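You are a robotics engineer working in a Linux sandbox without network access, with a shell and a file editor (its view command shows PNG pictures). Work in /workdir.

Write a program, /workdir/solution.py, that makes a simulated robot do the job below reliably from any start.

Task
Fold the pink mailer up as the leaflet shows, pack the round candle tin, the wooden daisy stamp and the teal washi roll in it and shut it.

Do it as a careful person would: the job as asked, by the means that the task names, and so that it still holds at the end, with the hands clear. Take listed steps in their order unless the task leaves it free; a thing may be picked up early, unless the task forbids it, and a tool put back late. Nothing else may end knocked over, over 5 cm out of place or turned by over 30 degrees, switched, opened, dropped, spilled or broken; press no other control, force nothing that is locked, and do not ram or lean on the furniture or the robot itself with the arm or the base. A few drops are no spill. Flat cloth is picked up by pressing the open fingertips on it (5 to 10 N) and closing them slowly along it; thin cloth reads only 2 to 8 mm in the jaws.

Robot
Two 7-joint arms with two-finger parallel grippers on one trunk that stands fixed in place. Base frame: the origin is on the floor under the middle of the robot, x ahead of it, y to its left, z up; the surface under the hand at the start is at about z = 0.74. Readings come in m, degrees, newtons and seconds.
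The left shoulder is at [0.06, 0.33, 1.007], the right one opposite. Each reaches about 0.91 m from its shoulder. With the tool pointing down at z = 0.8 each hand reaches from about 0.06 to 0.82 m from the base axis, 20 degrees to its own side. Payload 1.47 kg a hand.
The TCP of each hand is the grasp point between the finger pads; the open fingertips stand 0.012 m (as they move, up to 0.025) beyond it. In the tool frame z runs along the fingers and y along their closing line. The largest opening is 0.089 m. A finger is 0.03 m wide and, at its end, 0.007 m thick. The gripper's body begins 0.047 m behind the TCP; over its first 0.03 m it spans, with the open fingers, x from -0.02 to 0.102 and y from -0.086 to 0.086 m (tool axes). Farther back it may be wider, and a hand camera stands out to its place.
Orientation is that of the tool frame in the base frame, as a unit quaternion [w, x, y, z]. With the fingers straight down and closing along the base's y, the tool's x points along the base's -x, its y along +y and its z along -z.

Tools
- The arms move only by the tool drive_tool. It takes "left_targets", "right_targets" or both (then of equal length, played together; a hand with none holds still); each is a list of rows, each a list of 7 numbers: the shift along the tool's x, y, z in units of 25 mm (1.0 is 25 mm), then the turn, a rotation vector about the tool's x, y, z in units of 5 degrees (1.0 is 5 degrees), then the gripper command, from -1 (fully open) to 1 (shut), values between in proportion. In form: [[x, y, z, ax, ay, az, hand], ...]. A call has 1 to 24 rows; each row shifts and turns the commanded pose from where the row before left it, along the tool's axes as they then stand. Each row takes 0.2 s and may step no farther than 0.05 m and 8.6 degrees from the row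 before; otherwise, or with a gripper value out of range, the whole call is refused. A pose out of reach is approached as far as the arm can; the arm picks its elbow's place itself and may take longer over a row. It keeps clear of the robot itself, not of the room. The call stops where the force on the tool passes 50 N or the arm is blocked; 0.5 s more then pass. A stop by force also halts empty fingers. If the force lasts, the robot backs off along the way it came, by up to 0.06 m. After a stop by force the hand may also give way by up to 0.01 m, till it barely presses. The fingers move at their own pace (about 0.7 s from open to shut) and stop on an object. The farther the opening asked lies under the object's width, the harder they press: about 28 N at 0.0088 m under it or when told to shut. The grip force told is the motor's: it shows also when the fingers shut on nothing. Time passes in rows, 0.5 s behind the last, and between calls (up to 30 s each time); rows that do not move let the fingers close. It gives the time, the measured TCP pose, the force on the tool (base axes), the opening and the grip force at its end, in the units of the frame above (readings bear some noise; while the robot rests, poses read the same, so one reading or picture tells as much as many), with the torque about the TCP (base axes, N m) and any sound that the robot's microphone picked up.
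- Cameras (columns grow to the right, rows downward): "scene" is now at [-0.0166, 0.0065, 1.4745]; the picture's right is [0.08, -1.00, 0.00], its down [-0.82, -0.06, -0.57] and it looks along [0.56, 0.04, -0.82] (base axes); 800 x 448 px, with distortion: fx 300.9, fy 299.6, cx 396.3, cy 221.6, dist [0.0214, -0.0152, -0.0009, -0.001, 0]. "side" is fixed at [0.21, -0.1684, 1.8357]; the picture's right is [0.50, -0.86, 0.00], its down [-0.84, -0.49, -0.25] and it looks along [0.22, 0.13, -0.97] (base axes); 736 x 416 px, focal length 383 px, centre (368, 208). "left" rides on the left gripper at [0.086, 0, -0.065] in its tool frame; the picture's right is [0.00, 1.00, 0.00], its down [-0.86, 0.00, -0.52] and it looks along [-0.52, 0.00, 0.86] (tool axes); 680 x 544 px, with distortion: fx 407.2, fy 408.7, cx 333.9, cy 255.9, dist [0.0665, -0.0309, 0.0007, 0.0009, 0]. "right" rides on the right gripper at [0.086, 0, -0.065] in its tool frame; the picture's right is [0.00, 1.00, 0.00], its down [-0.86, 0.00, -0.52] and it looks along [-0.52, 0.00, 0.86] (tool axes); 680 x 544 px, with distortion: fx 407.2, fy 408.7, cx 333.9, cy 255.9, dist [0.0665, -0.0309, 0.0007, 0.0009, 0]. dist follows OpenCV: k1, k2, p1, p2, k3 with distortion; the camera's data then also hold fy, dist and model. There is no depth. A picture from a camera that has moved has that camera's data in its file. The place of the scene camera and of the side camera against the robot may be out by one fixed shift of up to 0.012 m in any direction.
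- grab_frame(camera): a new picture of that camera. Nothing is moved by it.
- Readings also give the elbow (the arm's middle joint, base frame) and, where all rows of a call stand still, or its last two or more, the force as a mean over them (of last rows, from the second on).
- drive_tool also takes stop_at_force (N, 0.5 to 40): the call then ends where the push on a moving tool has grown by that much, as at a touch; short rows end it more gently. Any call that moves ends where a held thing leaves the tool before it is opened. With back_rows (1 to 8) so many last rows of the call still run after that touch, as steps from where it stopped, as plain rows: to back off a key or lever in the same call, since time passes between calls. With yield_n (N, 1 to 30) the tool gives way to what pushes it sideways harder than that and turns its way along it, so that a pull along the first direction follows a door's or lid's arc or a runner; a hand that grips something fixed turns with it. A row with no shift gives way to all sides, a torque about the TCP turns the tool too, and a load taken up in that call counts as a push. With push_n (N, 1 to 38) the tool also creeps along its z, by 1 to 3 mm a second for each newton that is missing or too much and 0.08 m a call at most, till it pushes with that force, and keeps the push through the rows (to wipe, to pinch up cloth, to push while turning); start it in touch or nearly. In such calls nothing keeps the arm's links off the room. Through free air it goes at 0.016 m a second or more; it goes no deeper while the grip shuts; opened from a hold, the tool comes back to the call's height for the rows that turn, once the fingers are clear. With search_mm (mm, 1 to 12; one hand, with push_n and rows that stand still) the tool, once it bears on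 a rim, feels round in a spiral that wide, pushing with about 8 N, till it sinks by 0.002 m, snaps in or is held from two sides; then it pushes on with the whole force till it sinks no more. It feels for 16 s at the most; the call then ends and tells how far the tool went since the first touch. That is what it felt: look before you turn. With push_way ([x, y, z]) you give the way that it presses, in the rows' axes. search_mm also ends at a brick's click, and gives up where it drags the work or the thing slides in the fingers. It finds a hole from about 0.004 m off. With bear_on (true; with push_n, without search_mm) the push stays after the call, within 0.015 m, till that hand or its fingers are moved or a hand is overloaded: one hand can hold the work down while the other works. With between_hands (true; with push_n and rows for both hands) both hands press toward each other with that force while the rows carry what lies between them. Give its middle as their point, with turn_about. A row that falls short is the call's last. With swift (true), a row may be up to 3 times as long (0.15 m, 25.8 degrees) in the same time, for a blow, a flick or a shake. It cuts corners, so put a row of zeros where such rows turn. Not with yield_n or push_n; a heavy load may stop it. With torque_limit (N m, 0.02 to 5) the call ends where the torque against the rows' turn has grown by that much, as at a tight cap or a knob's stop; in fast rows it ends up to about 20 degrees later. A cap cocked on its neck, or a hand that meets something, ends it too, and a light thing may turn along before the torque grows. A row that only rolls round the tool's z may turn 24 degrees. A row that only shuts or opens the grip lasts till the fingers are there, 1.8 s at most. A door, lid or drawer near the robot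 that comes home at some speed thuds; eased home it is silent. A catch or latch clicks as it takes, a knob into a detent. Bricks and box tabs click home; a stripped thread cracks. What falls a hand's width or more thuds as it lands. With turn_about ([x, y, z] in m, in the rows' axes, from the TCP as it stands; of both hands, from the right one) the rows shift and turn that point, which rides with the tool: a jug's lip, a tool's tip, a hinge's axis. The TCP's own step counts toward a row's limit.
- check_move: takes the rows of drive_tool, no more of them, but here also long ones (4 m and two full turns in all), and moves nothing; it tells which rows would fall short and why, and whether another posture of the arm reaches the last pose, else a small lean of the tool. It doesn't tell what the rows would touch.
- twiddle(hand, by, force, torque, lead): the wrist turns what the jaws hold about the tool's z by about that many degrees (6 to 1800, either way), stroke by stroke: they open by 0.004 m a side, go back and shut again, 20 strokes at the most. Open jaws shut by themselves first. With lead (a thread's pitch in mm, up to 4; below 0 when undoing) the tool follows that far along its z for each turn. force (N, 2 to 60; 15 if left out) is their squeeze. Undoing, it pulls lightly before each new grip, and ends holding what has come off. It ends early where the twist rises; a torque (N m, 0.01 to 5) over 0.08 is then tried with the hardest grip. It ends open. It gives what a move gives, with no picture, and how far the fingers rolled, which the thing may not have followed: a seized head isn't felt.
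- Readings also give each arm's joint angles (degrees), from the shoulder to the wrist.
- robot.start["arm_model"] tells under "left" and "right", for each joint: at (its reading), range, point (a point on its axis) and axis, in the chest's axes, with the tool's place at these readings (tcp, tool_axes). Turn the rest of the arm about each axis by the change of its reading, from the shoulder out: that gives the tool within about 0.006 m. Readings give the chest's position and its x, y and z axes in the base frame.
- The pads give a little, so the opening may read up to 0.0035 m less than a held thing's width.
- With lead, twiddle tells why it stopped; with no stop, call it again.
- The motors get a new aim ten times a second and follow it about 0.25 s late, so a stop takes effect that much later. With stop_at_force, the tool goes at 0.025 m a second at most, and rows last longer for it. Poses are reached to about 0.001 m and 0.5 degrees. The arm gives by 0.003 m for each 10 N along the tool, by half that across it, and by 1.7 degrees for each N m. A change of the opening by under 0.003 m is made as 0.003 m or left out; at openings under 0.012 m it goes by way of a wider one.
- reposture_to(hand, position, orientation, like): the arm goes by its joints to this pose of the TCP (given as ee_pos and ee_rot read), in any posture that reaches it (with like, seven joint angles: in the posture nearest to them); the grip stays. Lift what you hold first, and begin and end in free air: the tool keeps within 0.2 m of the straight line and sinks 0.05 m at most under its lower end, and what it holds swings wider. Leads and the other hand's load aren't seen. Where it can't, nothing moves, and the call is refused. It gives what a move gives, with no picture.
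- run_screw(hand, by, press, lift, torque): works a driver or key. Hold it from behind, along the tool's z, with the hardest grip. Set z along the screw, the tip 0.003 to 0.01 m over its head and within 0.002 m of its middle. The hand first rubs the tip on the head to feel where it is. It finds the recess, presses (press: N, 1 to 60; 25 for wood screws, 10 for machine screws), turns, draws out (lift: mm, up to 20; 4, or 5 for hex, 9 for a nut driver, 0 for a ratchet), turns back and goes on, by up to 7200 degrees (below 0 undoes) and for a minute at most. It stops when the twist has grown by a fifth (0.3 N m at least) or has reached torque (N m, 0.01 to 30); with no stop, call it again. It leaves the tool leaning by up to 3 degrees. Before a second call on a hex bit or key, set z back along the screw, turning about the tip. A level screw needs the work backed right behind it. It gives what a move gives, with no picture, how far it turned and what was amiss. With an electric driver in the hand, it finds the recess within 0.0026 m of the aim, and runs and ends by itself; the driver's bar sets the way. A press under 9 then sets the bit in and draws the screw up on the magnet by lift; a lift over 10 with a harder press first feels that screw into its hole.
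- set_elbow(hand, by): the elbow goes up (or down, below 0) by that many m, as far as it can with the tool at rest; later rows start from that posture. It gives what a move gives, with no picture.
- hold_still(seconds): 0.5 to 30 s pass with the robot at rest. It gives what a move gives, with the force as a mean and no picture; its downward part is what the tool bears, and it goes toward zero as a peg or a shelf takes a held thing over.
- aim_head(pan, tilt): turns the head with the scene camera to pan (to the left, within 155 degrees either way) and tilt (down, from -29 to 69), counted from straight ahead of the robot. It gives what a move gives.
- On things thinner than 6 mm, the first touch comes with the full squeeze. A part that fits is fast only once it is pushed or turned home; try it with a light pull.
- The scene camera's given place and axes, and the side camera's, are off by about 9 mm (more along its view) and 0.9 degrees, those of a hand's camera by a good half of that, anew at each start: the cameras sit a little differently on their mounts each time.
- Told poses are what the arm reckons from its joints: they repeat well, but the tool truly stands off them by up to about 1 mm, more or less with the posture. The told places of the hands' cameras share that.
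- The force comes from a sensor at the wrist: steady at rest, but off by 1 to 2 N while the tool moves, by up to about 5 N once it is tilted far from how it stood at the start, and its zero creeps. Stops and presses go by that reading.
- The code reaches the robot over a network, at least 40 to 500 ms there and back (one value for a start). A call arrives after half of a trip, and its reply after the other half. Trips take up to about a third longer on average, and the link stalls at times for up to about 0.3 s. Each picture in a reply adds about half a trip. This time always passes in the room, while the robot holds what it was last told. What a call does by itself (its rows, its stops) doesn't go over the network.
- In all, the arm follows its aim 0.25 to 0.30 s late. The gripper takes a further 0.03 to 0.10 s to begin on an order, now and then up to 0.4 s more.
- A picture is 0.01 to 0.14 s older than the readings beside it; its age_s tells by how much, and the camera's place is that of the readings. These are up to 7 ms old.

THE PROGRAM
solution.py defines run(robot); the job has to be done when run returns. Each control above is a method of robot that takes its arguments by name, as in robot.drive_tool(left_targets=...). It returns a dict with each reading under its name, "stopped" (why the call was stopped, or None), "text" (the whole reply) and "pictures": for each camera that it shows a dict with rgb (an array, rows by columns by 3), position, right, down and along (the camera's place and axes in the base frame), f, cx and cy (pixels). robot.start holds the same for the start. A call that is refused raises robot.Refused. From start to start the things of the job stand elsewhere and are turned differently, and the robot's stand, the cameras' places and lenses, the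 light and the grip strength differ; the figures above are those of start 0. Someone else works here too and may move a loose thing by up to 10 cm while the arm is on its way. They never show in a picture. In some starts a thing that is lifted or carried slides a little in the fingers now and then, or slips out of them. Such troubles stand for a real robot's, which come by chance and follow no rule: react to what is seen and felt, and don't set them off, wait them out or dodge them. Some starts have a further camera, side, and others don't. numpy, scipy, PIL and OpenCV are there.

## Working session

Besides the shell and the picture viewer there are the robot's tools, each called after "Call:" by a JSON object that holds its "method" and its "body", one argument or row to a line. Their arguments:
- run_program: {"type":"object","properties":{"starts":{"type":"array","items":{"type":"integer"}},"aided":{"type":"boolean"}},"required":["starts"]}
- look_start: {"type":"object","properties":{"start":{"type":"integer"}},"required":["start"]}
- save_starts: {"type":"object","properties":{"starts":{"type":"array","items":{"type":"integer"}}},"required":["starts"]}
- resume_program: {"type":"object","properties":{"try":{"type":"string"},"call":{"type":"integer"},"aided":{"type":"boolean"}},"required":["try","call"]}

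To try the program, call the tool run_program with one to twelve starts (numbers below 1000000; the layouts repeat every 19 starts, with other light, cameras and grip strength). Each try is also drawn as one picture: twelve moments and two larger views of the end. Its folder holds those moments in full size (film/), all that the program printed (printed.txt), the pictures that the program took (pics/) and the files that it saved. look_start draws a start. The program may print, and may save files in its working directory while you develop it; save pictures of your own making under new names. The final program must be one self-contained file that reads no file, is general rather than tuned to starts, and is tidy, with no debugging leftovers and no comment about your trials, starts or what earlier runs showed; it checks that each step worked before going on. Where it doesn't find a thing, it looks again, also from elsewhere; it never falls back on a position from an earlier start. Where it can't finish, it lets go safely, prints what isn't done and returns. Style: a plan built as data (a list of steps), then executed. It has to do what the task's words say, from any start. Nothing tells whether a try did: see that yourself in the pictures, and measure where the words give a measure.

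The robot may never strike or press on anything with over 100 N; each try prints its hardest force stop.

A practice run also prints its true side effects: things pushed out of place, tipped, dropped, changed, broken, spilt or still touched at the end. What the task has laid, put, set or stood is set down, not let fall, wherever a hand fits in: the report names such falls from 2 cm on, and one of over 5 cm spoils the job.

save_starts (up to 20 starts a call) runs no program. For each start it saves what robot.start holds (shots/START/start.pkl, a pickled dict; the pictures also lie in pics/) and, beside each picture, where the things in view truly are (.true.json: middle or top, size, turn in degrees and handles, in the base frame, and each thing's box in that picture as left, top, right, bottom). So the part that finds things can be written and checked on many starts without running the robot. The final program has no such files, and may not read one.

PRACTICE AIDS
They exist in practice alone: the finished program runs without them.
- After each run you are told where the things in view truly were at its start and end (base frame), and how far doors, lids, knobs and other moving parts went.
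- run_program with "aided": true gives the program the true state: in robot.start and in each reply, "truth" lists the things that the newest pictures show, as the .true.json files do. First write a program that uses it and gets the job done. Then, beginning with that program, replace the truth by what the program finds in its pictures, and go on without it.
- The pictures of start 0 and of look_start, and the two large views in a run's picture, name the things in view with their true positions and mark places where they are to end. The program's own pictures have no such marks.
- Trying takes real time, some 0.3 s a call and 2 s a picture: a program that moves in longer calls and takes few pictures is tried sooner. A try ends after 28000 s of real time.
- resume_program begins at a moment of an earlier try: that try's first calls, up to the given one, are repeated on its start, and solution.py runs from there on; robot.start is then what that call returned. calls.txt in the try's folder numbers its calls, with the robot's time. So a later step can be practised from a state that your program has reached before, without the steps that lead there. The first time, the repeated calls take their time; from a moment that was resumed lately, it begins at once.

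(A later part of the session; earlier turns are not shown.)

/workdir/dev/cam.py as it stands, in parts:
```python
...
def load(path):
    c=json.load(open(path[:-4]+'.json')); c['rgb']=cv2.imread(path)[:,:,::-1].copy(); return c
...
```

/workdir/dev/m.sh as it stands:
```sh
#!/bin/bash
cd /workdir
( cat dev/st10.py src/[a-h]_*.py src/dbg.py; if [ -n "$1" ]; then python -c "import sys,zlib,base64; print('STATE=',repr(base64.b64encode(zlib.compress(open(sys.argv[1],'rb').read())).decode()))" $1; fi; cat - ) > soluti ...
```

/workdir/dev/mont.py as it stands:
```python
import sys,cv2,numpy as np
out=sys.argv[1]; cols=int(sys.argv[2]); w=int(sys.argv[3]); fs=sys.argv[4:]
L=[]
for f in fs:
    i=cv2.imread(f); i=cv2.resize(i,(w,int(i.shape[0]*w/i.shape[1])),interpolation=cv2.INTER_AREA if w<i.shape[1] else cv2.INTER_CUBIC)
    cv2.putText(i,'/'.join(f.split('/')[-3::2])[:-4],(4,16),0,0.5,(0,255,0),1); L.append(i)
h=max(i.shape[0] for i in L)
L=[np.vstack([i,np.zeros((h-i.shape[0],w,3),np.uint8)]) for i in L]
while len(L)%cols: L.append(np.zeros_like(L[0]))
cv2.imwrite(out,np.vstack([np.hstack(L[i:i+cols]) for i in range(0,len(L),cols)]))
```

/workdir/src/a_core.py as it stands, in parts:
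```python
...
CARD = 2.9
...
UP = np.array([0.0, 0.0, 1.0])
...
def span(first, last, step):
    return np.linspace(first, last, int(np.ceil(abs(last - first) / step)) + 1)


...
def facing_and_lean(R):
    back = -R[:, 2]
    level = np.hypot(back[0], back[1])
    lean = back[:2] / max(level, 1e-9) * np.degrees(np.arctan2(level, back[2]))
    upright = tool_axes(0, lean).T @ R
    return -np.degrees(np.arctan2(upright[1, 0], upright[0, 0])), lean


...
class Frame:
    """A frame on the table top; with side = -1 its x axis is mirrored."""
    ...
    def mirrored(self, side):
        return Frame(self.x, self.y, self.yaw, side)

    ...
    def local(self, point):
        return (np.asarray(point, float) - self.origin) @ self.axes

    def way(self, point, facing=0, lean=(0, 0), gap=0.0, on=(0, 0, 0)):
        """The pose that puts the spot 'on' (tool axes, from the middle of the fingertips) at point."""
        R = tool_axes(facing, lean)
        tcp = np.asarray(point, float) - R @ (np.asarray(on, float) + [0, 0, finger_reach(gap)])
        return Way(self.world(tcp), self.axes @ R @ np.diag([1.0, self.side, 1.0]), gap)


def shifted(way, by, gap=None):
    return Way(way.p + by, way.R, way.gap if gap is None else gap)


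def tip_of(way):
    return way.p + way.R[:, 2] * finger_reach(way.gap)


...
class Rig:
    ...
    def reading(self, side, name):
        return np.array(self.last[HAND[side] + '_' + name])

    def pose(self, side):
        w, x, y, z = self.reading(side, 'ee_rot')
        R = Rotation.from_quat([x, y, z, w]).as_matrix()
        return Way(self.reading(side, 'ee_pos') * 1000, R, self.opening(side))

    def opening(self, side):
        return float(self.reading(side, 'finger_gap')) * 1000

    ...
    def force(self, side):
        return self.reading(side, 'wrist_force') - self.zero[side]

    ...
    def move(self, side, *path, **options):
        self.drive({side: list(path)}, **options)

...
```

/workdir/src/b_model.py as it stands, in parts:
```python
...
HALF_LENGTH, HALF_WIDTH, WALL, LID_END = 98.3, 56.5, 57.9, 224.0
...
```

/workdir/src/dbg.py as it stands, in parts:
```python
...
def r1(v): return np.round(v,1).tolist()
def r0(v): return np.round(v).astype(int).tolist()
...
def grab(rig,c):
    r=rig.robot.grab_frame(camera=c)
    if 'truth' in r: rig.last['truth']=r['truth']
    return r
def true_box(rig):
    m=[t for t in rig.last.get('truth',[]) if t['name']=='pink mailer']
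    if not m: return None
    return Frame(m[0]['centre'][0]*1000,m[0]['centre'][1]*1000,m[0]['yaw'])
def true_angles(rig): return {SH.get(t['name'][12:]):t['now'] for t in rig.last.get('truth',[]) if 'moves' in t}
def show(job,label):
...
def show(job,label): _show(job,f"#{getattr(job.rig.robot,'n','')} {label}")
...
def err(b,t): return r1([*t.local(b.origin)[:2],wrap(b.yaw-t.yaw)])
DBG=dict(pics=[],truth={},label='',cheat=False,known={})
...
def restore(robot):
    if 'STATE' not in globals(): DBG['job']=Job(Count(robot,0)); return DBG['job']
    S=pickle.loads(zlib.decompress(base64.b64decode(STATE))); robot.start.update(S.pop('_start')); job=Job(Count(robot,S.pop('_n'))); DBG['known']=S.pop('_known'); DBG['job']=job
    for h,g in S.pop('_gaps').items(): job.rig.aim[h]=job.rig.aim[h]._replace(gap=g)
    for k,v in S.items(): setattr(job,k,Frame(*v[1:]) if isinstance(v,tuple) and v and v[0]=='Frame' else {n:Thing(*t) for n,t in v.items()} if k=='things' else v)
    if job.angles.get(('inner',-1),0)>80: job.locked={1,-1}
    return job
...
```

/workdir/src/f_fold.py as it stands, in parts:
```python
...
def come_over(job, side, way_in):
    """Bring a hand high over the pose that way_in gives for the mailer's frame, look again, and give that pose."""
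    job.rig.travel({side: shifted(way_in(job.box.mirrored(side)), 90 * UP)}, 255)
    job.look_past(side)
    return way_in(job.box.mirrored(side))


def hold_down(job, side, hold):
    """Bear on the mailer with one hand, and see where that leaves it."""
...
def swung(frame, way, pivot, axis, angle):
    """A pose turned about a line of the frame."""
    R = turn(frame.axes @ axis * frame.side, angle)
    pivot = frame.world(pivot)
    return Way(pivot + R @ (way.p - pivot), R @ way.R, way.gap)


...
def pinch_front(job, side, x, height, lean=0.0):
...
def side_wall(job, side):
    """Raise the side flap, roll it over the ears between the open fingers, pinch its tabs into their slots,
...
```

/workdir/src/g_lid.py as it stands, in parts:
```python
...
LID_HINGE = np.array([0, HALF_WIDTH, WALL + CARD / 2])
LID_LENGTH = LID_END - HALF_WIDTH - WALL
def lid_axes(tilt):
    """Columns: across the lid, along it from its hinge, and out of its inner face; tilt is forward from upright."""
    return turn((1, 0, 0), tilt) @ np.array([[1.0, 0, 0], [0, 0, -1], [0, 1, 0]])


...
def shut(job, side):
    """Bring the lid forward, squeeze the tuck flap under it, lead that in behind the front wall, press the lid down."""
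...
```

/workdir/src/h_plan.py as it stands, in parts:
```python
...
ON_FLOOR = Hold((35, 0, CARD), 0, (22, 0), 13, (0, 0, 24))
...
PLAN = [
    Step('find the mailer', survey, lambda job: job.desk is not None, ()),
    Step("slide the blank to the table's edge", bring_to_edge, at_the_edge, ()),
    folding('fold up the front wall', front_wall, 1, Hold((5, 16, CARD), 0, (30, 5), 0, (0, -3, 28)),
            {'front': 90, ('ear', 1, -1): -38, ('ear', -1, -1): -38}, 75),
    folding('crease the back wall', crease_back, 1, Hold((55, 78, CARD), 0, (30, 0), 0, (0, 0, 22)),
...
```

```bash
cd /workdir; ls runs/080_start0/state*; dev/m.sh runs/080_start0/state254.pkl <<'E'
@guarded
def run(robot):
    job=restore(robot); rig=job.rig; side=1
    come_over(job, side, lambda frame: frame.way((50, -HALF_WIDTH, 18), gap=36))
    frame = job.box.mirrored(side)
    grip = pinch_front(job, side, 50, 18)
    def rolled(angle):
        return swung(frame, shifted(grip, UP * min(angle / 5, 2)), (HALF_LENGTH, 0, 1.5), (0, 1, 0), angle)
    print(rig.opening(1), rig.reading(1,'finger_force'))
    for a,b in ((0,12),(12,24),(24,36),(36,52),(52,30),(30,0)):
        rig.move(side,*map(rolled,span(a,b,4)))
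        grab(rig,'scene'); grab(rig,'left')
        show(job,f'{b}'); print(r1(rig.opening(1)), rig.reading(1,'finger_force'), r1(rig.reading(1,'wrist_torque')))
E
```

```text
runs/080_start0/state015.pkl
runs/080_start0/state072.pkl
runs/080_start0/state097.pkl
runs/080_start0/state119.pkl
runs/080_start0/state149.pkl
runs/080_start0/state170.pkl
runs/080_start0/state191.pkl
runs/080_start0/state212.pkl
runs/080_start0/state233.pkl
runs/080_start0/state254.pkl
runs/080_start0/state280.pkl
```

Call:
{"method": "resume_program", "body": {
  "try": "080_start0",
  "call": 254,
  "aided": true
}}

```text
start 0: the program ran to its end; ended at 471 s after 24 calls; force stops 0; side effects: wj mailer front is still touched; picture: runs/081_start0/film.png
truly, at the start (base frame, m): pink mailer middle [0.528, 0.032, 0.741], turned -117.0 degrees; round candle tin middle [0.417, -0.233, 0.751], turned -50.0 degrees; pink mailer inside top [0.531, 0.03, 0.743], turned -117.0 degrees; wooden daisy stamp middle [0.438, 0.4, 0.749], turned 62.0 degrees; washi roll middle [0.431, -0.35, 0.748], turned -132.0 degrees; pink mailer front wall middle [0.451, 0.07, 0.741], turned to 0.0 degrees (shut 90.0, open 0.0); pink mailer left front ear middle [0.506, 0.177, 0.741], turned to -0.0 degrees (shut 90.0, open 0.0); pink mailer left outer wall middle [0.585, 0.146, 0.741], turned to -0.0 degrees (shut 90.0, open 0.0); pink mailer left wall top middle [0.599, 0.175, 0.741], turned to 0.0 degrees (shut 90.0, open 0.0); pink mailer right front ear middle [0.399, -0.037, 0.741], turned to -0.0 degrees (shut 90.0, open 0.0); washi roll middle [0.42, 0.31, 0.748], turned 0.0 degrees; pink mailer left inner wall middle [0.614, 0.203, 0.741], turned to 0.0 degrees (shut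 90.0, open 0.0); pink mailer back wall middle [0.604, -0.007, 0.741], turned to -0.0 degrees (shut 90.0, open 0.0); pink mailer right outer wall middle [0.47, -0.082, 0.741], turned to -0.0 degrees (shut 90.0, open 0.0); pink mailer left back ear middle [0.657, 0.101, 0.741], turned to 0.0 degrees (shut 90.0, open 0.0); pink mailer right wall top middle [0.456, -0.111, 0.741], turned to 0.0 degrees (shut 90.0, open 0.0)
truly, at the end (base frame, m): pink mailer middle [0.497, -0.071, 0.742], turned -92.0 degrees; round candle tin middle [0.357, -0.393, 0.751], turned -48.0 degrees; pink mailer inside top [0.501, -0.071, 0.743], turned -92.0 degrees; wooden daisy stamp middle [0.438, 0.4, 0.749], turned 62.0 degrees; washi roll middle [0.452, -0.381, 0.748], turned -132.0 degrees; pink mailer front wall middle [0.441, -0.068, 0.77], turned to 89.5 degrees (shut 90.0, open 0.0); pink mailer right front ear middle [0.462, -0.168, 0.769], turned to 80.4 degrees (shut 90.0, open 0.0); pink mailer right back ear middle [0.529, -0.171, 0.772], turned to 79.9 degrees (shut 90.0, open 0.0); pink mailer right outer wall middle [0.493, -0.198, 0.746], turned to 9.1 degrees (shut 90.0, open 0.0); pink mailer back wall middle [0.557, -0.073, 0.77], turned to 83.1 degrees (shut 90.0, open 0.0); pink mailer right wall top middle [0.491, -0.229, 0.751], turned to 1.0 degrees (shut 90.0, open 0.0); pink mailer left front ear middle [0.469, 0.03, 0.769], turned to 80.5 degrees (shut 90.0, open 0.0); pink mailer right inner wall middle [0.49, -0.261, 0.757], turned to 1.2 degrees (shut 90.0, open 0.0); pink mailer lid middle [0.596, -0.074, 0.841], turned to -33.5 degrees (shut 90.0, open 0.0); pink mailer right lid wing middle [0.593, -0.182, 0.842], turned to 0.3 degrees (shut 90.0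, open 0.0); pink mailer left back ear middle [0.536, 0.027, 0.772], turned to 81.6 degrees (shut 90.0, open 0.0)
truly, parts that move: pink mailer front wall turns from 90 (shut) to 0 (open) degrees: 0 at the start, 0 to 159.9 on the way, 89.5 at the end; pink mailer left front ear turns from 90 (shut) to 0 (open) degrees: -0 at the start, -74 to 157.1 on the way, 80.5 at the end; pink mailer left outer wall turns from 90 (shut) to 0 (open) degrees: -0 at the start, -0 to 3.9 on the way, 0 at the end; pink mailer left wall top turns from 90 (shut) to 0 (open) degrees: 0 at the start, -0.2 to 0 on the way, -0.2 at the end; pink mailer right front ear turns from 90 (shut) to 0 (open) degrees: -0 at the start, -74 to 157.4 on the way, 80.4 at the end; pink mailer left inner wall turns from 90 (shut) to 0 (open) degrees: 0 at the start, -0.1 to 0 on the way, -0.1 at the end; pink mailer back wall turns from 90 (shut) to 0 (open) degrees: -0 at the start, -0 to 156.4 on the way, 83.1 at the end; pink mailer right outer wall turns from 90 (shut) to 0 (open) degrees: -0 at the start, -0 to 26.5 on the way, 9.1 at the end
2.9 25.3
#263 12 | F=90 B=87 eLF=81 eRF=79 eLB=82 eRB=80 oR=10 lid=-32 | ([4, 1, 24], -0.2, 12) R[55, -57, 30][0, 0, 0]
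2.9 25.0 [-0.1, -0.1, 0.0]
#266 24 | B=84 oR=1 lid=-33 | ([14, 1, 2], -0.2, 0) R[62, -57, 38][0, 0, 1]
2.9 24.8 [0.0, -0.1, -0.0]
#269 36 | oR=12 | ([16, 1, 22], -0.2, 12) R[70, -57, 46][0, -3, 5]
2.9 25.3 [-0.3, -0.1, -0.2]
#272 52 | oR=26 | ([23, 1, 45], 0.8, 27) R[82, -57, 56][-2, -4, 12]
3.2 25.1 [-0.1, -0.2, -0.1]
#275 30 | oR=9 | ([16, 0, 9], -0.2, 4) R[66, -58, 41][0, 0, 0]
2.9 25.0 [-0.1, -0.0, -0.1]
#278 0 |  | ([1, 7, 2], -0.2, 0) R[49, -51, 33][9, -3, 30]
2.9 24.9 [0.2, 0.2, -0.0]
```

```bash
cd /workdir; python - <<'E'
import pickle
for n in (270,280,283,289,314):
    d=pickle.load(open(f'runs/080_start0/look{n}.pkl','rb'))
    print(n,{t['name'][12:]:round(t['now']) for t in d['truth'] if 'moves' in t})
E
dev/m.sh runs/080_start0/state280.pkl <<'E'
@guarded
def run(robot):
    job=restore(robot); rig=job.rig; side=1
    hold_down(job,-1,ON_FLOOR)
    mv=rig.move
    def m(h,*path,**k):
        for i in range(0,len(path),6):
            mv(h,*path[i:i+6],**k); grab(rig,'scene'); T=true_angles(rig); B=job.box.mirrored(side)
            print(f'#{rig.robot.n}',' '.join(f'{T.get(q,np.nan):.0f}' for q in 'oR tR iR F B eRF eRB'.split()),r0(B.local(tip_of(rig.pose(side)))),r0(rig.force(side)@B.axes),round(rig.opening(side)),r0(rig.force(-side)@B.axes))
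    rig.move=m
    side_wall(job,1)
E
```

```text
270 {'front wall': 88, 'right front ear': 80, 'right back ear': 80, 'right outer wall': 8, 'back wall': 83, 'lid': -33, 'right lid wing': 0, 'right wall top': 1, 'left front ear': 80, 'right inner wall': 1, 'left lid wing': 0}
280 {'right lid wing': 0, 'left lid wing': 0, 'right inner wall': 1, 'right back ear': 80, 'right wall top': 1, 'left back ear': 82, 'left front ear': 80, 'tuck flap': 0, 'right front ear': 80, 'left inner wall': 0, 'left wall top': 0}
283 {'left back ear': 82, 'left front ear': 80, 'lid': -34, 'front wall': 88, 'back wall': 81, 'left lid wing': 0, 'left outer wall': 0, 'left wall top': 0, 'tuck flap': 0, 'right back ear': 80, 'right front ear': 80}
289 {'left front ear': 80, 'left back ear': 82, 'front wall': 88, 'back wall': 81, 'left outer wall': 0, 'left wall top': 0, 'lid': -34, 'left lid wing': 0, 'right front ear': 80, 'left inner wall': 0, 'right back ear': 80}
314 {'right lid wing': 0, 'left lid wing': 0, 'right inner wall': 60, 'right wall top': 42, 'right back ear': 82, 'left back ear': 82, 'tuck flap': 0, 'right outer wall': 51, 'left front ear': 80, 'right front ear': 82, 'left inner wall': 0}
```

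Call:
{"method": "resume_program", "body": {
  "try": "080_start0",
  "call": 280,
  "aided": true
}}

```text
start 0: the program ran to its end; ended at 548 s after 56 calls; force stops 0; side effects: wj mailer is still touched; picture: runs/082_start0/film.png
truly, at the start (base frame, m): pink mailer middle [0.528, 0.032, 0.741], turned -117.0 degrees; round candle tin middle [0.417, -0.233, 0.751], turned -50.0 degrees; pink mailer inside top [0.531, 0.03, 0.743], turned -117.0 degrees; wooden daisy stamp middle [0.438, 0.4, 0.749], turned 62.0 degrees; washi roll middle [0.431, -0.35, 0.748], turned -132.0 degrees; pink mailer front wall middle [0.451, 0.07, 0.741], turned to 0.0 degrees (shut 90.0, open 0.0); pink mailer left front ear middle [0.506, 0.177, 0.741], turned to -0.0 degrees (shut 90.0, open 0.0); pink mailer left outer wall middle [0.585, 0.146, 0.741], turned to -0.0 degrees (shut 90.0, open 0.0); pink mailer left wall top middle [0.599, 0.175, 0.741], turned to 0.0 degrees (shut 90.0, open 0.0); pink mailer right front ear middle [0.399, -0.037, 0.741], turned to -0.0 degrees (shut 90.0, open 0.0); washi roll middle [0.42, 0.31, 0.748], turned 0.0 degrees; pink mailer left inner wall middle [0.614, 0.203, 0.741], turned to 0.0 degrees (shut 90.0, open 0.0); pink mailer back wall middle [0.604, -0.007, 0.741], turned to -0.0 degrees (shut 90.0, open 0.0); pink mailer right outer wall middle [0.47, -0.082, 0.741], turned to -0.0 degrees (shut 90.0, open 0.0); pink mailer left back ear middle [0.657, 0.101, 0.741], turned to 0.0 degrees (shut 90.0, open 0.0); pink mailer right wall top middle [0.456, -0.111, 0.741], turned to 0.0 degrees (shut 90.0, open 0.0)
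truly, at the end (base frame, m): pink mailer middle [0.5, -0.075, 0.741], turned -93.0 degrees; round candle tin middle [0.357, -0.393, 0.751], turned -48.0 degrees; pink mailer inside top [0.504, -0.075, 0.743], turned -93.0 degrees; wooden daisy stamp middle [0.438, 0.4, 0.749], turned 62.0 degrees; washi roll middle [0.452, -0.381, 0.748], turned -132.0 degrees; pink mailer right inner wall middle [0.495, -0.183, 0.806], turned to 60.5 degrees (shut 90.0, open 0.0); pink mailer left front ear middle [0.469, 0.026, 0.772], turned to 80.4 degrees (shut 90.0, open 0.0); pink mailer left back ear middle [0.539, 0.022, 0.772], turned to 81.6 degrees (shut 90.0, open 0.0); pink mailer right wall top middle [0.494, -0.209, 0.79], turned to 42.5 degrees (shut 90.0, open 0.0); pink mailer front wall middle [0.44, -0.072, 0.77], turned to 83.8 degrees (shut 90.0, open 0.0); pink mailer back wall middle [0.56, -0.077, 0.77], turned to 83.8 degrees (shut 90.0, open 0.0); pink mailer right front ear middle [0.461, -0.172, 0.772], turned to 81.8 degrees (shut 90.0, open 0.0); pink mailer right back ear middle [0.531, -0.175, 0.772], turned to 81.7 degrees (shut 90.0, open 0.0); pink mailer right outer wall middle [0.495, -0.191, 0.764], turned to 51.3 degrees (shut 90.0, open 0.0); pink mailer left outer wall middle [0.506, 0.053, 0.742], turned to 0.2 degrees (shut 90.0, open 0.0); pink mailer right lid wing middle [0.593, -0.187, 0.843], turned to 0.3 degrees (shut 90.0, open 0.0)
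truly, parts that move: pink mailer front wall turns from 90 (shut) to 0 (open) degrees: 0 at the start, 0 to 89.8 on the way, 83.8 at the end; pink mailer left front ear turns from 90 (shut) to 0 (open) degrees: -0 at the start, -0 to 80.6 on the way, 80.4 at the end; pink mailer left outer wall turns from 90 (shut) to 0 (open) degrees: -0 at the start, -0 to 0.2 on the way, 0.2 at the end; pink mailer left wall top turns from 90 (shut) to 0 (open) degrees: 0 at the start, 0 to 0 on the way, 0 at the end; pink mailer right front ear turns from 90 (shut) to 0 (open) degrees: -0 at the start, -0 to 90.3 on the way, 81.8 at the end; pink mailer left inner wall turns from 90 (shut) to 0 (open) degrees: 0 at the start, 0 to 0 on the way, -0 at the end; pink mailer back wall turns from 90 (shut) to 0 (open) degrees: -0 at the start, -0 to 88.7 on the way, 83.8 at the end; pink mailer right outer wall turns from 90 (shut) to 0 (open) degrees: -0 at the start, -0 to 90.5 on the way, 51.3 at the end
#292 37 3 3 87 81 81 80 [190, 0, 50] [0, 0, 0] 6 [-1, -1, 26]
#294 66 7 6 84 80 85 84 [159, 1, 78] [1, 0, 0] 49 [-1, -1, 26]
#296 89 6 6 84 80 89 89 [120, 1, 83] [1, -1, -1] 60 [-1, -1, 25]
#298 90 32 13 84 80 90 90 [90, 1, 75] [2, 1, 1] 60 [-1, -1, 26]
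#300 90 58 23 84 81 90 91 [77, 1, 55] [2, 0, 2] 57 [-1, -1, 25]
#302 90 66 51 84 82 90 91 [77, 1, 36] [2, 0, 3] 50 [-1, -1, 26]
#306 89 72 72 84 83 89 89 [82, 1, 21] [1, 1, 2] 38 [-5, -3, 29]
#310 89 77 77 84 83 89 89 [84, 0, 13] [2, 2, 0] 33 [-4, -3, 30]
#312 89 77 79 84 83 89 89 [86, -1, 14] [1, 1, -1] 31 [-5, -3, 30]
#314 89 77 82 84 83 89 89 [87, -1, 15] [1, -1, -2] 28 [-5, -3, 30]
#316 89 77 84 84 83 89 89 [89, 0, 17] [2, 1, -2] 24 [-5, -3, 30]
#318 89 77 86 84 83 89 89 [90, -1, 19] [2, 1, -3] 22 [-5, -3, 30]
#320 89 76 90 84 83 89 89 [91, 0, 22] [1, -1, -3] 19 [-5, -4, 30]
#322 89 75 95 84 83 89 89 [93, 0, 24] [2, 1, -3] 16 [-5, -3, 30]
#324 89 72 102 84 83 89 89 [94, -1, 26] [1, 1, -4] 13 [-5, -3, 30]
#326 90 69 111 84 83 90 90 [96, -1, 26] [3, -2, -1] 10 [-5, -3, 30]
#328 89 67 97 84 83 89 89 [94, 0, 27] [-1, 1, 1] 25 [-5, -3, 30]
#330 59 45 63 84 83 84 83 [95, -1, 72] [0, 0, 0] 24 [-4, -3, 30]
#332 52 45 63 84 83 82 81 [95, 0, 71] [0, 0, 0] 0 [-4, -3, 29]
#334 52 40 79 84 83 82 82 [93, -1, 62] [-2, -1, 31] 0 [-4, -2, 29]
#336 51 42 60 84 84 82 82 [95, 0, 81] [0, 0, 0] 0 [-5, -3, 29]
```

```bash
cd /workdir; for s in 1 3 4; do echo == $s; awk '/14 fold the right wing/,0' runs/080_start$s/log.txt | grep -v "   #" | cut -c1-160; done; sed -n '455,492p' runs/080_start3/calls.txt | tr '\n' ';'
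```

```text
== 1
#320 14 fold the right wing
 #324 [496, 0, -92] err [0.9, 1.4, -0.5] eLF=90(84) 
 #330 [496, 0, -92] err [0.9, 1.4, -0.4]  
 #343 [496, 0, -92] err [0.7, 0.8, 0.0] wR=89(94) lid=-27 
#343 15 fold the left wing
 #347 [496, 0, -92] err [0.7, 0.9, 0.2]  
 #353 [496, 0, -92] err [0.6, 0.9, 0.1]  
 #366 [496, 0, -92] err [0.8, 0.7, 0.1] wL=89(94) 
#366 16 fold the tuck flap
 #370 [496, 0, -92] err [0.7, 0.8, -0.0]  
 #376 [496, 0, -92] err [0.8, 0.7, -0.0]  
 #390 [496, 0, -92] err [0.5, 0.5, -0.0] tuck=52 ~lid=-34
#390 17 pack the round candle tin
 #398 [496, 0, -92] err [0.6, 0.4, -0.0]  
 #409 [496, 0, -92] err [0.5, 0.5, -0.1]  
#409 18 pack the wooden daisy stamp
 #417 [496, 0, -92] err [0.1, 0.7, -0.2]  
 #428 [497, 0, -92] err [0.7, 0.3, 0.2]  
#428 19 pack the teal washi roll
 #436 [497, 0, -92] err [0.7, 0.3, 0.2]  
 #447 [497, 0, -92] err [1.0, 0.5, 0.3]  
#447 20 shut the lid
 #450 [497, 0, -92] err [0.7, 0.8, 0.2] lid=-35 
 #456 [497, 0, -92] err [0.7, 0.8, 0.1]  
   LEFT 460 row 7 (right hand): t
   LEFT 470 row 5 (left hand): th
 #475 [498, -1, -92] err [-0.2, 1.1, 0.4]  ~lid=89 ~tuck=90
== 3
#321 14 fold the right wing
 #325 [487, -21, -89] err [0.4, 1.5, -0.3] eLF=90 
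 #331 [487, -21, -89] err [0.6, 1.7, -0.3]  
 #344 [487, -21, -89] err [0.1, 0.6, 0.3] wR=90(94) ~lid=-27
#344 15 fold the left wing
 #348 [487, -21, -89] err [-0.6, 0.9, 0.6] lid=-27 
 #354 [487, -21, -89] err [-0.7, 0.7, 0.4]  
 #367 [487, -21, -89] err [0.0, 0.6, 0.3] wL=89(94) ~lid=-27
#367 16 fold the tuck flap
 #371 [487, -21, -89] err [0.7, 1.0, -0.0]  
 #377 [487, -21, -89] err [0.7, 1.1, 0.1]  
 #391 [487, -21, -89] err [-0.0, 1.0, 0.5] tuck=52(57) ~lid=-34
#391 17 pack the round candle tin
 #399 [487, -21, -89] err [-0.7, 0.6, 0.4]  
 #410 [487, -21, -89] err [-0.3, 0.9, 0.5]  
#410 18 pack the wooden daisy stamp
 #418 [487, -21, -89] err [0.0, 1.4, 0.2]  
 #429 [489, -21, -89] err [0.2, 0.4, 0.9]  
#429 19 pack the teal washi roll
 #437 [489, -21, -89] err [-0.4, 0.2, 0.7]  
 #448 [488, -21, -89] err [0.6, 0.8, 0.7]  
#448 20 shut the lid
 #451 [488, -21, -89] err [1.0, 1.3, 0.4] lid=-35 
 #457 [488, -21, -89] err [0.9, 1.5, 0.3]  
   LEFT 461 row 7 (right hand): t
   TROUBLE at 464
   LEFT 467 row 5 (left hand): th
 #473 [493, -21, -88] err [0.4, 0.2, 0.1] tuck=61 lid=34 
 #476 [493, -21, -88] err [0.6, 0.2, 0.2] B=90 
 #482 [493, -21, -88] err [0.8, 0.5, 0.0]  
   TROUBLE at 487
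   LEFT 490 row 5 (left hand): th
 #499 [493, -22, -88] err [-0.2, 0.4, 0.1]  
 #502 [493, -22, -88] err [0.1, 0.4, 0.3]  
 #508 [493, -22, -88] err [0.4, 0.6, 0.1]  
   LEFT 520 row 4 (left hand): th
 #525 [493, -22, -88] err [-0.1, 0.4, 0.1]  ~lid=89 ~tuck=83
== 4
#364 14 fold the right wing
 #368 [491, 1, -91] err [-0.3, 1.8, -0.8] eLF=90(85) 
 #374 [491, 1, -91] err [-0.2, 1.9, -0.7]  
 #387 [491, 1, -91] err [-0.5, 0.9, -0.1] wR=89(97) ~lid=-28
#387 15 fold the left wing
 #391 [491, 1, -91] err [-0.7, 1.0, 0.0] lid=-27 
 #397 [491, 1, -91] err [-0.8, 0.6, -0.2]  
 #410 [491, 1, -91] err [-0.2, 0.9, 0.0] wL=90(95) ~lid=-27
#410 16 fold the tuck flap
 #414 [491, 1, -91] err [-0.3, 1.3, -0.2]  
 #420 [491, 1, -91] err [-0.4, 1.1, -0.1]  
 #434 [491, 2, -91] err [0.7, 1.3, -0.0] tuck=52(56) ~lid=-35
#434 17 pack the round candle tin
 #442 [491, 2, -91] err [0.3, 1.4, 0.2] F=90 lid=-33 
 #453 [491, 2, -91] err [0.7, 1.3, -0.0]  
#453 18 pack the wooden daisy stamp
   TROUBLE at 458
 #464 [491, 2, -91] err [0.6, 1.1, -0.1]  
 #474 [491, 2, -91] err [0.4, 1.7, -0.1]  
 #485 [493, 1, -91] err [0.1, 0.5, 0.3]  
#485 19 pack the teal washi roll
 #493 [493, 1, -91] err [-0.3, 0.7, 0.4]  
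 #504 [493, 1, -91] err [0.1, 0.9, 0.3]  
#504 20 shut the lid
 #507 [493, 1, -91] err [-0.2, 1.2, 0.2]  
 #513 [493, 1, -91] err [-0.4, 1.3, 0.1]  
   LEFT 525 row 4 (left hand): th
 #530 [493, 1, -91] err [-0.2, 0.8, 0.2]  ~lid=90 ~tuck=85
455 858.5 s drive_tool;456 858.6 s grab_frame;457 858.9 s grab_frame;458 862.0 s drive_tool;459 867.0 s drive_tool;460 869.2 s drive_tool;461 872.1 s drive_tool;462 874.6 s drive_tool;463 875.5 s drive_tool;464 877.9 s drive_tool;465 879.3 s drive_tool;466 882.2 s drive_tool;467 883.8 s drive_tool;468 884.7 s drive_tool;469 888.0 s drive_tool;470 890.5 s drive_tool;471 890.6 s grab_frame;472 890.9 s grab_frame;473 891.2 s grab_frame;474 894.6 s drive_tool;475 894.8 s grab_frame;476 895.1 s grab_frame;477 896.9 s drive_tool;478 898.2 s drive_tool;479 900.6 s drive_tool;480 902.2 s drive_tool;481 902.4 s grab_frame;482 902.7 s grab_frame;483 905.6 s drive_tool;484 910.6 s drive_tool;485 912.9 s drive_tool;486 915.5 s drive_tool;487 917.2 s drive_tool;488 918.1 s drive_tool;489 920.2 s drive_tool;490 921.6 s drive_tool;491 922.5 s drive_tool;492 926.4 s drive_tool;
```

```bash
cd /workdir; cat >> src/dbg.py <<'E'
def trace2(job,side,keys,split=1,cams=('scene',)):
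    rig=job.rig; mv=rig.move
    def m(h,*path,**k):
        if h!=side: return mv(h,*path,**k)
        for i in range(0,len(path),split):
            mv(h,*path[i:i+split],**k)
            for c in cams: rig.robot.grab_frame(camera=c)
            rig.last['truth']=list(DBG['truth'].values()); T=true_angles(rig); B=job.box.mirrored(side)
            print(f'#{rig.robot.n}',' '.join(f'{T.get(q,np.nan):.0f}' for q in keys.split()),r0(B.local(tip_of(rig.pose(side)))),r0(rig.force(side)@B.axes),round(rig.opening(side)),r0(rig.force(-side)@B.axes),err(job.box,true_box(rig)) if true_box(rig) else '')
    rig.move=m; print('   ',keys)
E
dev/m.sh runs/080_start3/state448.pkl <<'E'
@guarded
def run(robot):
    job=restore(robot); rig=job.rig
    hold_down(job,-1,PLAN[20].subject[0].hold)
    trace2(job,1,'lid tuck wR wL F B',2,('scene','left'))
    rig.mind=lambda *a: None
    shut(job,1)
E
```

```text
(no output)
```

Call:
{"method": "resume_program", "body": {
  "try": "080_start3",
  "call": 448,
  "aided": true
}}

```text
start 3: the program ran to its end; ended at 902 s after 57 calls; force stops 0; side effects: wj mailer left side is still touched; wj mailer left roll is still touched; picture: runs/083_start3/film.png
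truly, at the start (base frame, m): pink mailer middle [0.574, 0.062, 0.741], turned -80.0 degrees; round candle tin middle [0.734, -0.223, 0.751], turned 158.0 degrees; pink mailer inside top [0.578, 0.063, 0.743], turned -80.0 degrees; wooden daisy stamp middle [0.54, 0.435, 0.749], turned 167.0 degrees; washi roll middle [0.591, -0.33, 0.748], turned 46.0 degrees; pink mailer left front ear middle [0.471, 0.166, 0.741], turned to -0.0 degrees (shut 90.0, open 0.0); pink mailer left outer wall middle [0.553, 0.188, 0.741], turned to -0.0 degrees (shut 90.0, open 0.0); pink mailer front wall middle [0.49, 0.047, 0.741], turned to 0.0 degrees (shut 90.0, open 0.0); pink mailer left wall top middle [0.547, 0.219, 0.741], turned to 0.0 degrees (shut 90.0, open 0.0); pink mailer left inner wall middle [0.542, 0.251, 0.741], turned to 0.0 degrees (shut 90.0, open 0.0); pink mailer left back ear middle [0.637, 0.194, 0.741], turned to 0.0 degrees (shut 90.0, open 0.0); washi roll middle [0.52, 0.36, 0.748], turned 0.0 degrees; pink mailer back wall middle [0.659, 0.077, 0.741], turned to -0.0 degrees (shut 90.0, open 0.0); pink mailer right front ear middle [0.512, -0.07, 0.741], turned to -0.0 degrees (shut 90.0, open 0.0); pink mailer right outer wall middle [0.596, -0.064, 0.741], turned to -0.0 degrees (shut 90.0, open 0.0); pink mailer left lid wing middle [0.724, 0.198, 0.741], turned to 0.0 degrees (shut 90.0, open 0.0)
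truly, at the end (base frame, m): pink mailer middle [0.492, -0.023, 0.741], turned -89.0 degrees; round candle tin middle [0.486, 0.03, 0.754], turned 145.0 degrees; pink mailer inside top [0.496, -0.023, 0.743], turned -89.0 degrees; wooden daisy stamp middle [0.488, -0.025, 0.752], turned -179.0 degrees; washi roll middle [0.488, -0.073, 0.751], turned 3.0 degrees; pink mailer left wall top middle [0.491, 0.072, 0.8], turned to 89.9 degrees (shut 90.0, open 0.0); pink mailer left lid wing middle [0.489, 0.064, 0.816], turned to 89.1 degrees (shut 90.0, open 0.0); pink mailer tuck flap middle [0.435, -0.024, 0.86], turned to 48.6 degrees (shut 90.0, open 0.0); pink mailer left outer wall middle [0.491, 0.076, 0.771], turned to 89.5 degrees (shut 90.0, open 0.0); pink mailer left inner wall middle [0.491, 0.068, 0.771], turned to 89.4 degrees (shut 90.0, open 0.0); pink mailer left front ear middle [0.459, 0.072, 0.769], turned to 89.5 degrees (shut 90.0, open 0.0); pink mailer left back ear middle [0.522, 0.073, 0.769], turned to 89.5 degrees (shut 90.0, open 0.0); pink mailer lid middle [0.504, -0.023, 0.832], turned to 52.2 degrees (shut 90.0, open 0.0); pink mailer front wall middle [0.436, -0.024, 0.77], turned to 90.8 degrees (shut 90.0, open 0.0); pink mailer back wall middle [0.548, -0.022, 0.771], turned to 91.1 degrees (shut 90.0, open 0.0); pink mailer right lid wing middle [0.492, -0.11, 0.816], turned to 89.7 degrees (shut 90.0, open 0.0)
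truly, parts that move: pink mailer left front ear turns from 90 (shut) to 0 (open) degrees: -0 at the start, -73.8 to 156.4 on the way, 89.5 at the end; pink mailer left outer wall turns from 90 (shut) to 0 (open) degrees: -0 at the start, -0 to 90.1 on the way, 89.5 at the end; pink mailer front wall turns from 90 (shut) to 0 (open) degrees: 0 at the start, 0 to 160 on the way, 90.8 at the end; pink mailer left wall top turns from 90 (shut) to 0 (open) degrees: 0 at the start, 0 to 98.5 on the way, 89.9 at the end; pink mailer left inner wall turns from 90 (shut) to 0 (open) degrees: 0 at the start, 0 to 109.8 on the way, 89.4 at the end; pink mailer left back ear turns from 90 (shut) to 0 (open) degrees: 0 at the start, -65.9 to 160.2 on the way, 89.5 at the end; pink mailer back wall turns from 90 (shut) to 0 (open) degrees: -0 at the start, -0 to 157 on the way, 91.1 at the end; pink mailer right front ear turns from 90 (shut) to 0 (open) degrees: -0 at the start, -73.8 to 157 on the way, 89.5 at the end
    lid tuck wR wL F B
#461 -19 55 90 89 90 91 [1, 49, 143] [1, 2, 3] 81 [-1, -1, 23] [0.9, 1.3, 0.3]
#464 -4 53 90 89 90 91 [1, 23, 146] [1, 1, 1] 80 [-1, -1, 23] [0.9, 1.3, 0.3]
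#467 12 53 90 89 90 91 [0, -4, 144] [1, 1, 1] 80 [-1, -1, 23] [0.9, 1.3, 0.3]
#470 31 53 90 89 90 nan [1, -30, 133] [1, 1, 1] 77 [-1, -1, 23] [0.9, 1.3, 0.3]
#473 51 53 90 89 90 nan [1, -52, 111] [0, 1, 3] 77 [-1, -1, 23] [0.9, 1.3, 0.3]
#476 44 71 90 89 90 nan [0, -31, 118] [5, -4, 14] 66 [-1, -1, 23] [0.9, 1.3, 0.3]
#479 46 80 90 89 90 nan [0, -23, 117] [8, -9, 21] 65 [-1, 0, 22] [0.9, 1.3, 0.3]
#482 39 93 90 89 90 nan [0, -18, 112] [2, 0, 9] 75 [-1, -2, 24] [0.9, 1.3, 0.3]
#485 52 95 90 89 90 nan [0, -27, 92] [2, 1, 8] 76 [-1, -1, 23] [0.9, 1.3, 0.3]
#488 69 90 90 89 90 nan [0, -31, 81] [2, 2, 7] 79 [-1, -1, 23] [0.9, 1.3, 0.3]
#493 76 64 90 89 91 nan [0, -37, 73] [0, -2, 2] 43 [-1, -4, 27] [-1.2, -2.7, 0.3]
#496 77 61 90 89 91 nan [0, -52, 77] [1, 1, 2] 55 [-1, -4, 27] [-1.2, -2.7, 0.3]
#499 85 56 90 89 91 nan [0, -58, 65] [2, 0, 5] 55 [-1, -4, 27] [-1.2, -2.7, 0.3]
#502 86 46 90 89 91 nan [0, -50, 59] [4, 6, 13] 58 [-1, -4, 27] [-1.2, -2.7, 0.3]
#505 52 49 90 89 91 91 [0, -60, 143] [0, 0, 0] 64 [-1, -4, 27] [-1.2, -2.7, 0.3]
```

```bash
cd /workdir; ls runs/083_start3/pics/*.png | xargs -n1 basename | tr '\n' ' '; rm -f v/a.png; python dev/mont.py v/a.png 3 520 $(ls runs/083_start3/pics/*_left.png | tail -n 11 | head -n 9)
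```

```text
501_scene.png 503_right.png 504_scene.png 509_right.png 510_scene.png 513_scene.png 514_left.png 516_scene.png 517_left.png 519_scene.png 520_left.png 522_scene.png 523_left.png 525_scene.png 526_left.png 528_scene.png 529_left.png 531_scene.png 532_left.png 534_scene.png 535_left.png 537_scene.png 538_left.png 540_scene.png 541_left.png 545_scene.png 546_left.png 548_scene.png 549_left.png 551_scene.png 552_left.png 554_scene.png 555_left.png 557_scene.png 558_left.png 
```

View /workdir/v/a.png

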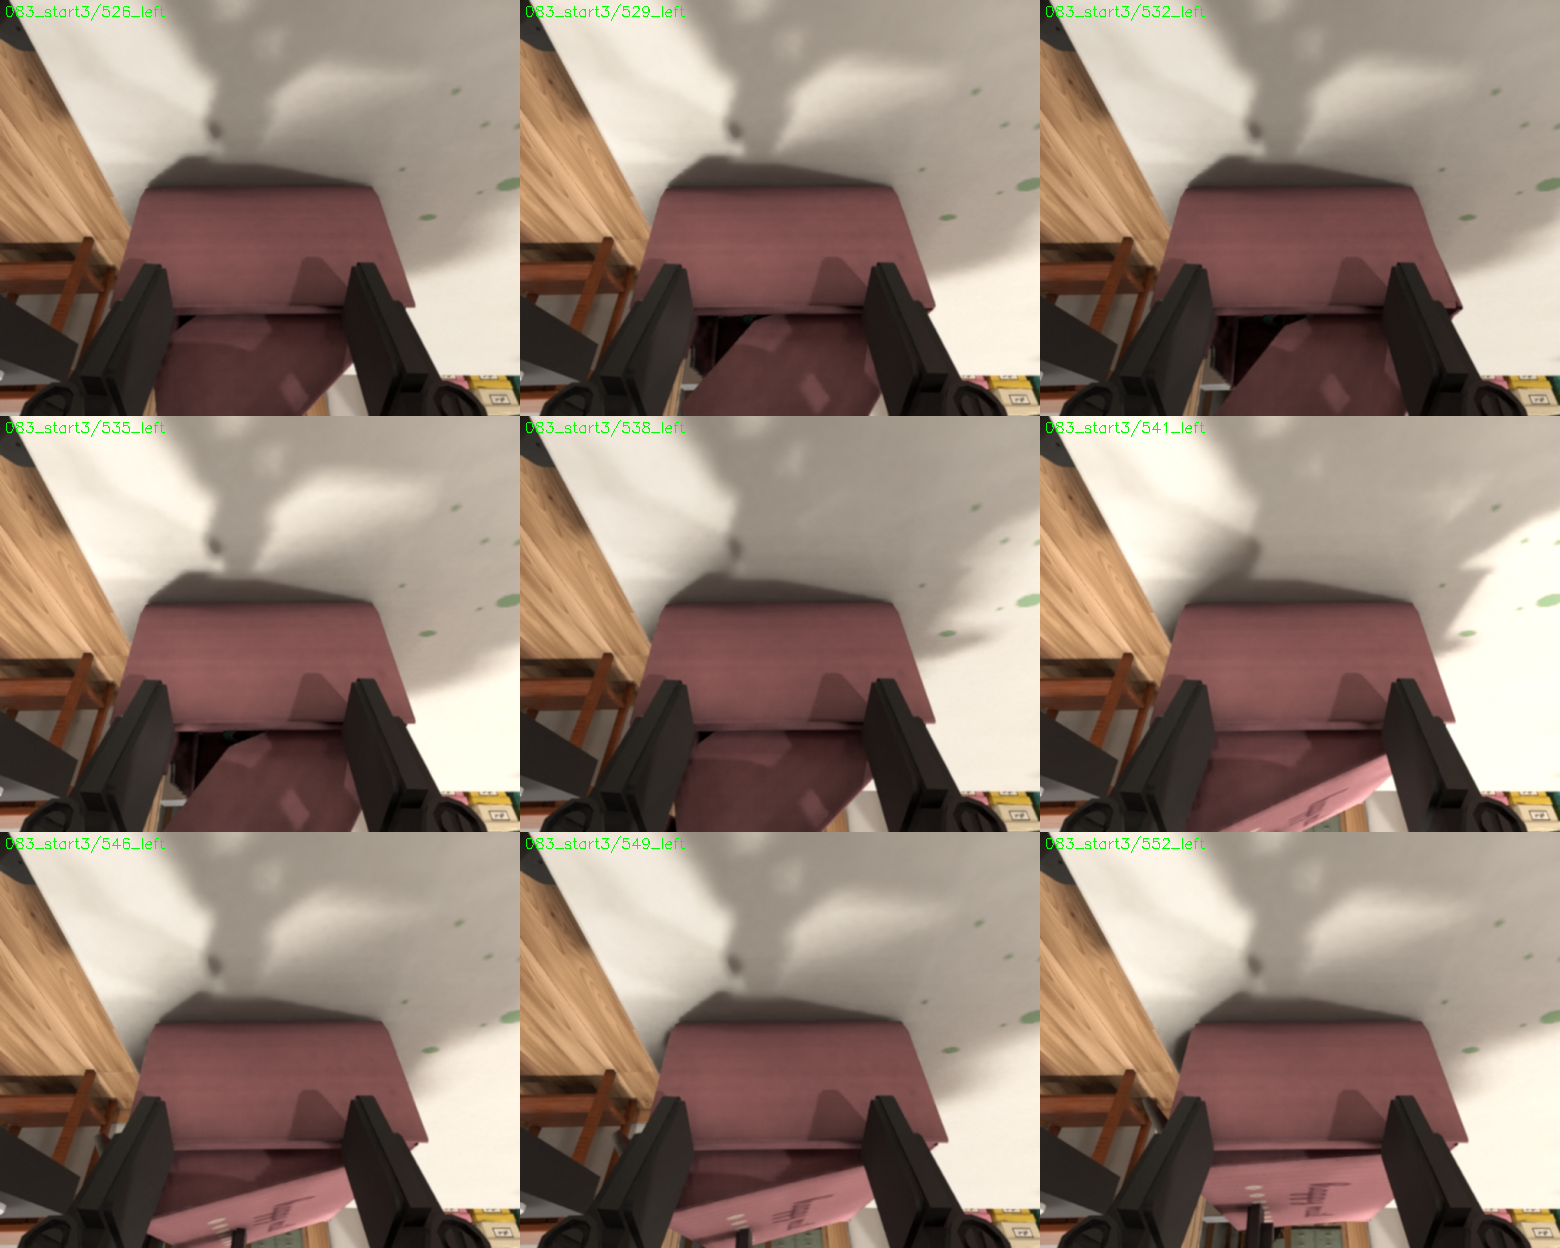

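```bash
cd /workdir; cat > /tmp/sec.py <<'E'
import numpy as np,glob
OFFLINE=True
exec(''.join(open(f).read() for f in sorted(glob.glob('src/[a-h]_*.py'))))
frame=Frame(0,0,0)
def on_lid(tilt, reach): return LID_HINGE + lid_axes(tilt) @ [0, reach, -CARD / 2]
def behind(tilt, reach, gap, lean=0.0): return frame.way(on_lid(tilt, reach), 0, (0, -lean), gap, on=(0, -gap / 2, 0))
def astride(tilt, reach, angle, radius=31):
    front = LID_HINGE + lid_axes(tilt) @ [0, LID_LENGTH, 0] + lid_axes(tilt + angle) @ [0, radius, -CARD / 2]
    _, ahead, down = on_lid(tilt, reach) - front
    return behind(tilt, reach, np.hypot(ahead, down), np.degrees(np.arctan2(down, ahead)))
poses=[(55, 86, 55), (55, 83, 70, 29), (55, 80, 85, 27), (55, 76, 100, 25), (56, 72, 114, 24),(62, 72, 114, 24), (69, 72, 112, 24),(74, 72, 108, 22), (78, 72, 102, 20),(78, 72, 90, 18), (78, 74, 75, 14)]
im=np.full((3*400,4*400,3),255,np.uint8)
for k,p in enumerate([None]+poses):
    o=np.array([(k%4)*400+250,(k//4)*400+390])
    P=lambda v:tuple(int(t) for t in o+[v[1]*1.9,-v[2]*1.9])
    w=astride(*p) if p else behind(55,88,76); p=p or (55,88,53)
    tip=frame.local(tip_of(w)); R=w.R
    print(p,np.round(tip),round(w.gap),np.round(facing_and_lean(R)[1]))
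    c=LID_HINGE+lid_axes(p[0])@[0,LID_LENGTH,0]; e=c+lid_axes(p[0]+p[2])@[0,51,0]
    for a,b in (((0,-56.5,0),(0,-56.5,57.5)),((0,-56.5,0),(0,56.5,0)),((0,56.5,0),LID_HINGE),(LID_HINGE,c),(c,e)): cv2.line(im,P(a),P(b),(180,100,255),5)
    for s in (1,-1):
        t=tip+R[:,1]*s*w.gap/2
        q=[t,t+R[:,1]*s*7,t+R[:,1]*s*14-R[:,2]*50,t-R[:,2]*50]
        cv2.polylines(im,[np.array([P(v) for v in q])],True,(0,0,0),1)
    b=frame.local(w.p)-R[:,2]*47; cv2.line(im,P(b-R[:,1]*70),P(b+R[:,1]*70),(0,0,0),1)
cv2.imwrite('v/b.png',im)
E
rm -f v/a.png v/b.png; python /tmp/sec.py; python - <<'E'
import cv2,numpy as np
L=[cv2.resize(cv2.imread(f'/workdir/runs/083_start3/pics/{n}_scene.png')[170:350,330:510],None,fx=2.2,fy=2.2,interpolation=cv2.INTER_CUBIC) for n in (525,528,531,534,537,540,545,548)]
cv2.imwrite('/workdir/v/a.png',np.vstack([np.hstack(L[:4]),np.hstack(L[4:])]))
E
```

```text
(55, 88, 53) [  0. -53. 111.] 76 [-0. -0.]
(55, 86, 55) [  0. -38. 111.] 50 [-0.  4.]
(55, 83, 70, 29) [  0. -34. 107.] 47 [-0. -2.]
(55, 80, 85, 27) [  0. -30. 104.] 44 [-0. -5.]
(55, 76, 100, 25) [  0. -25. 102.] 40 [-0. -6.]
(56, 72, 114, 24) [  0. -21.  99.] 38 [-0. -5.]
(62, 72, 114, 24) [  0. -25.  91.] 38 [ -0. -11.]
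(69, 72, 112, 24) [  0. -29.  81.] 39 [ -0. -18.]
(74, 72, 108, 22) [  0. -31.  74.] 39 [ -0. -19.]
(78, 72, 102, 20) [  0. -33.  69.] 41 [ -0. -19.]
(78, 72, 90, 18) [  0. -35.  70.] 44 [ -0. -14.]
(78, 74, 75, 14) [  0. -37.  73.] 43 [-0. -8.]
```

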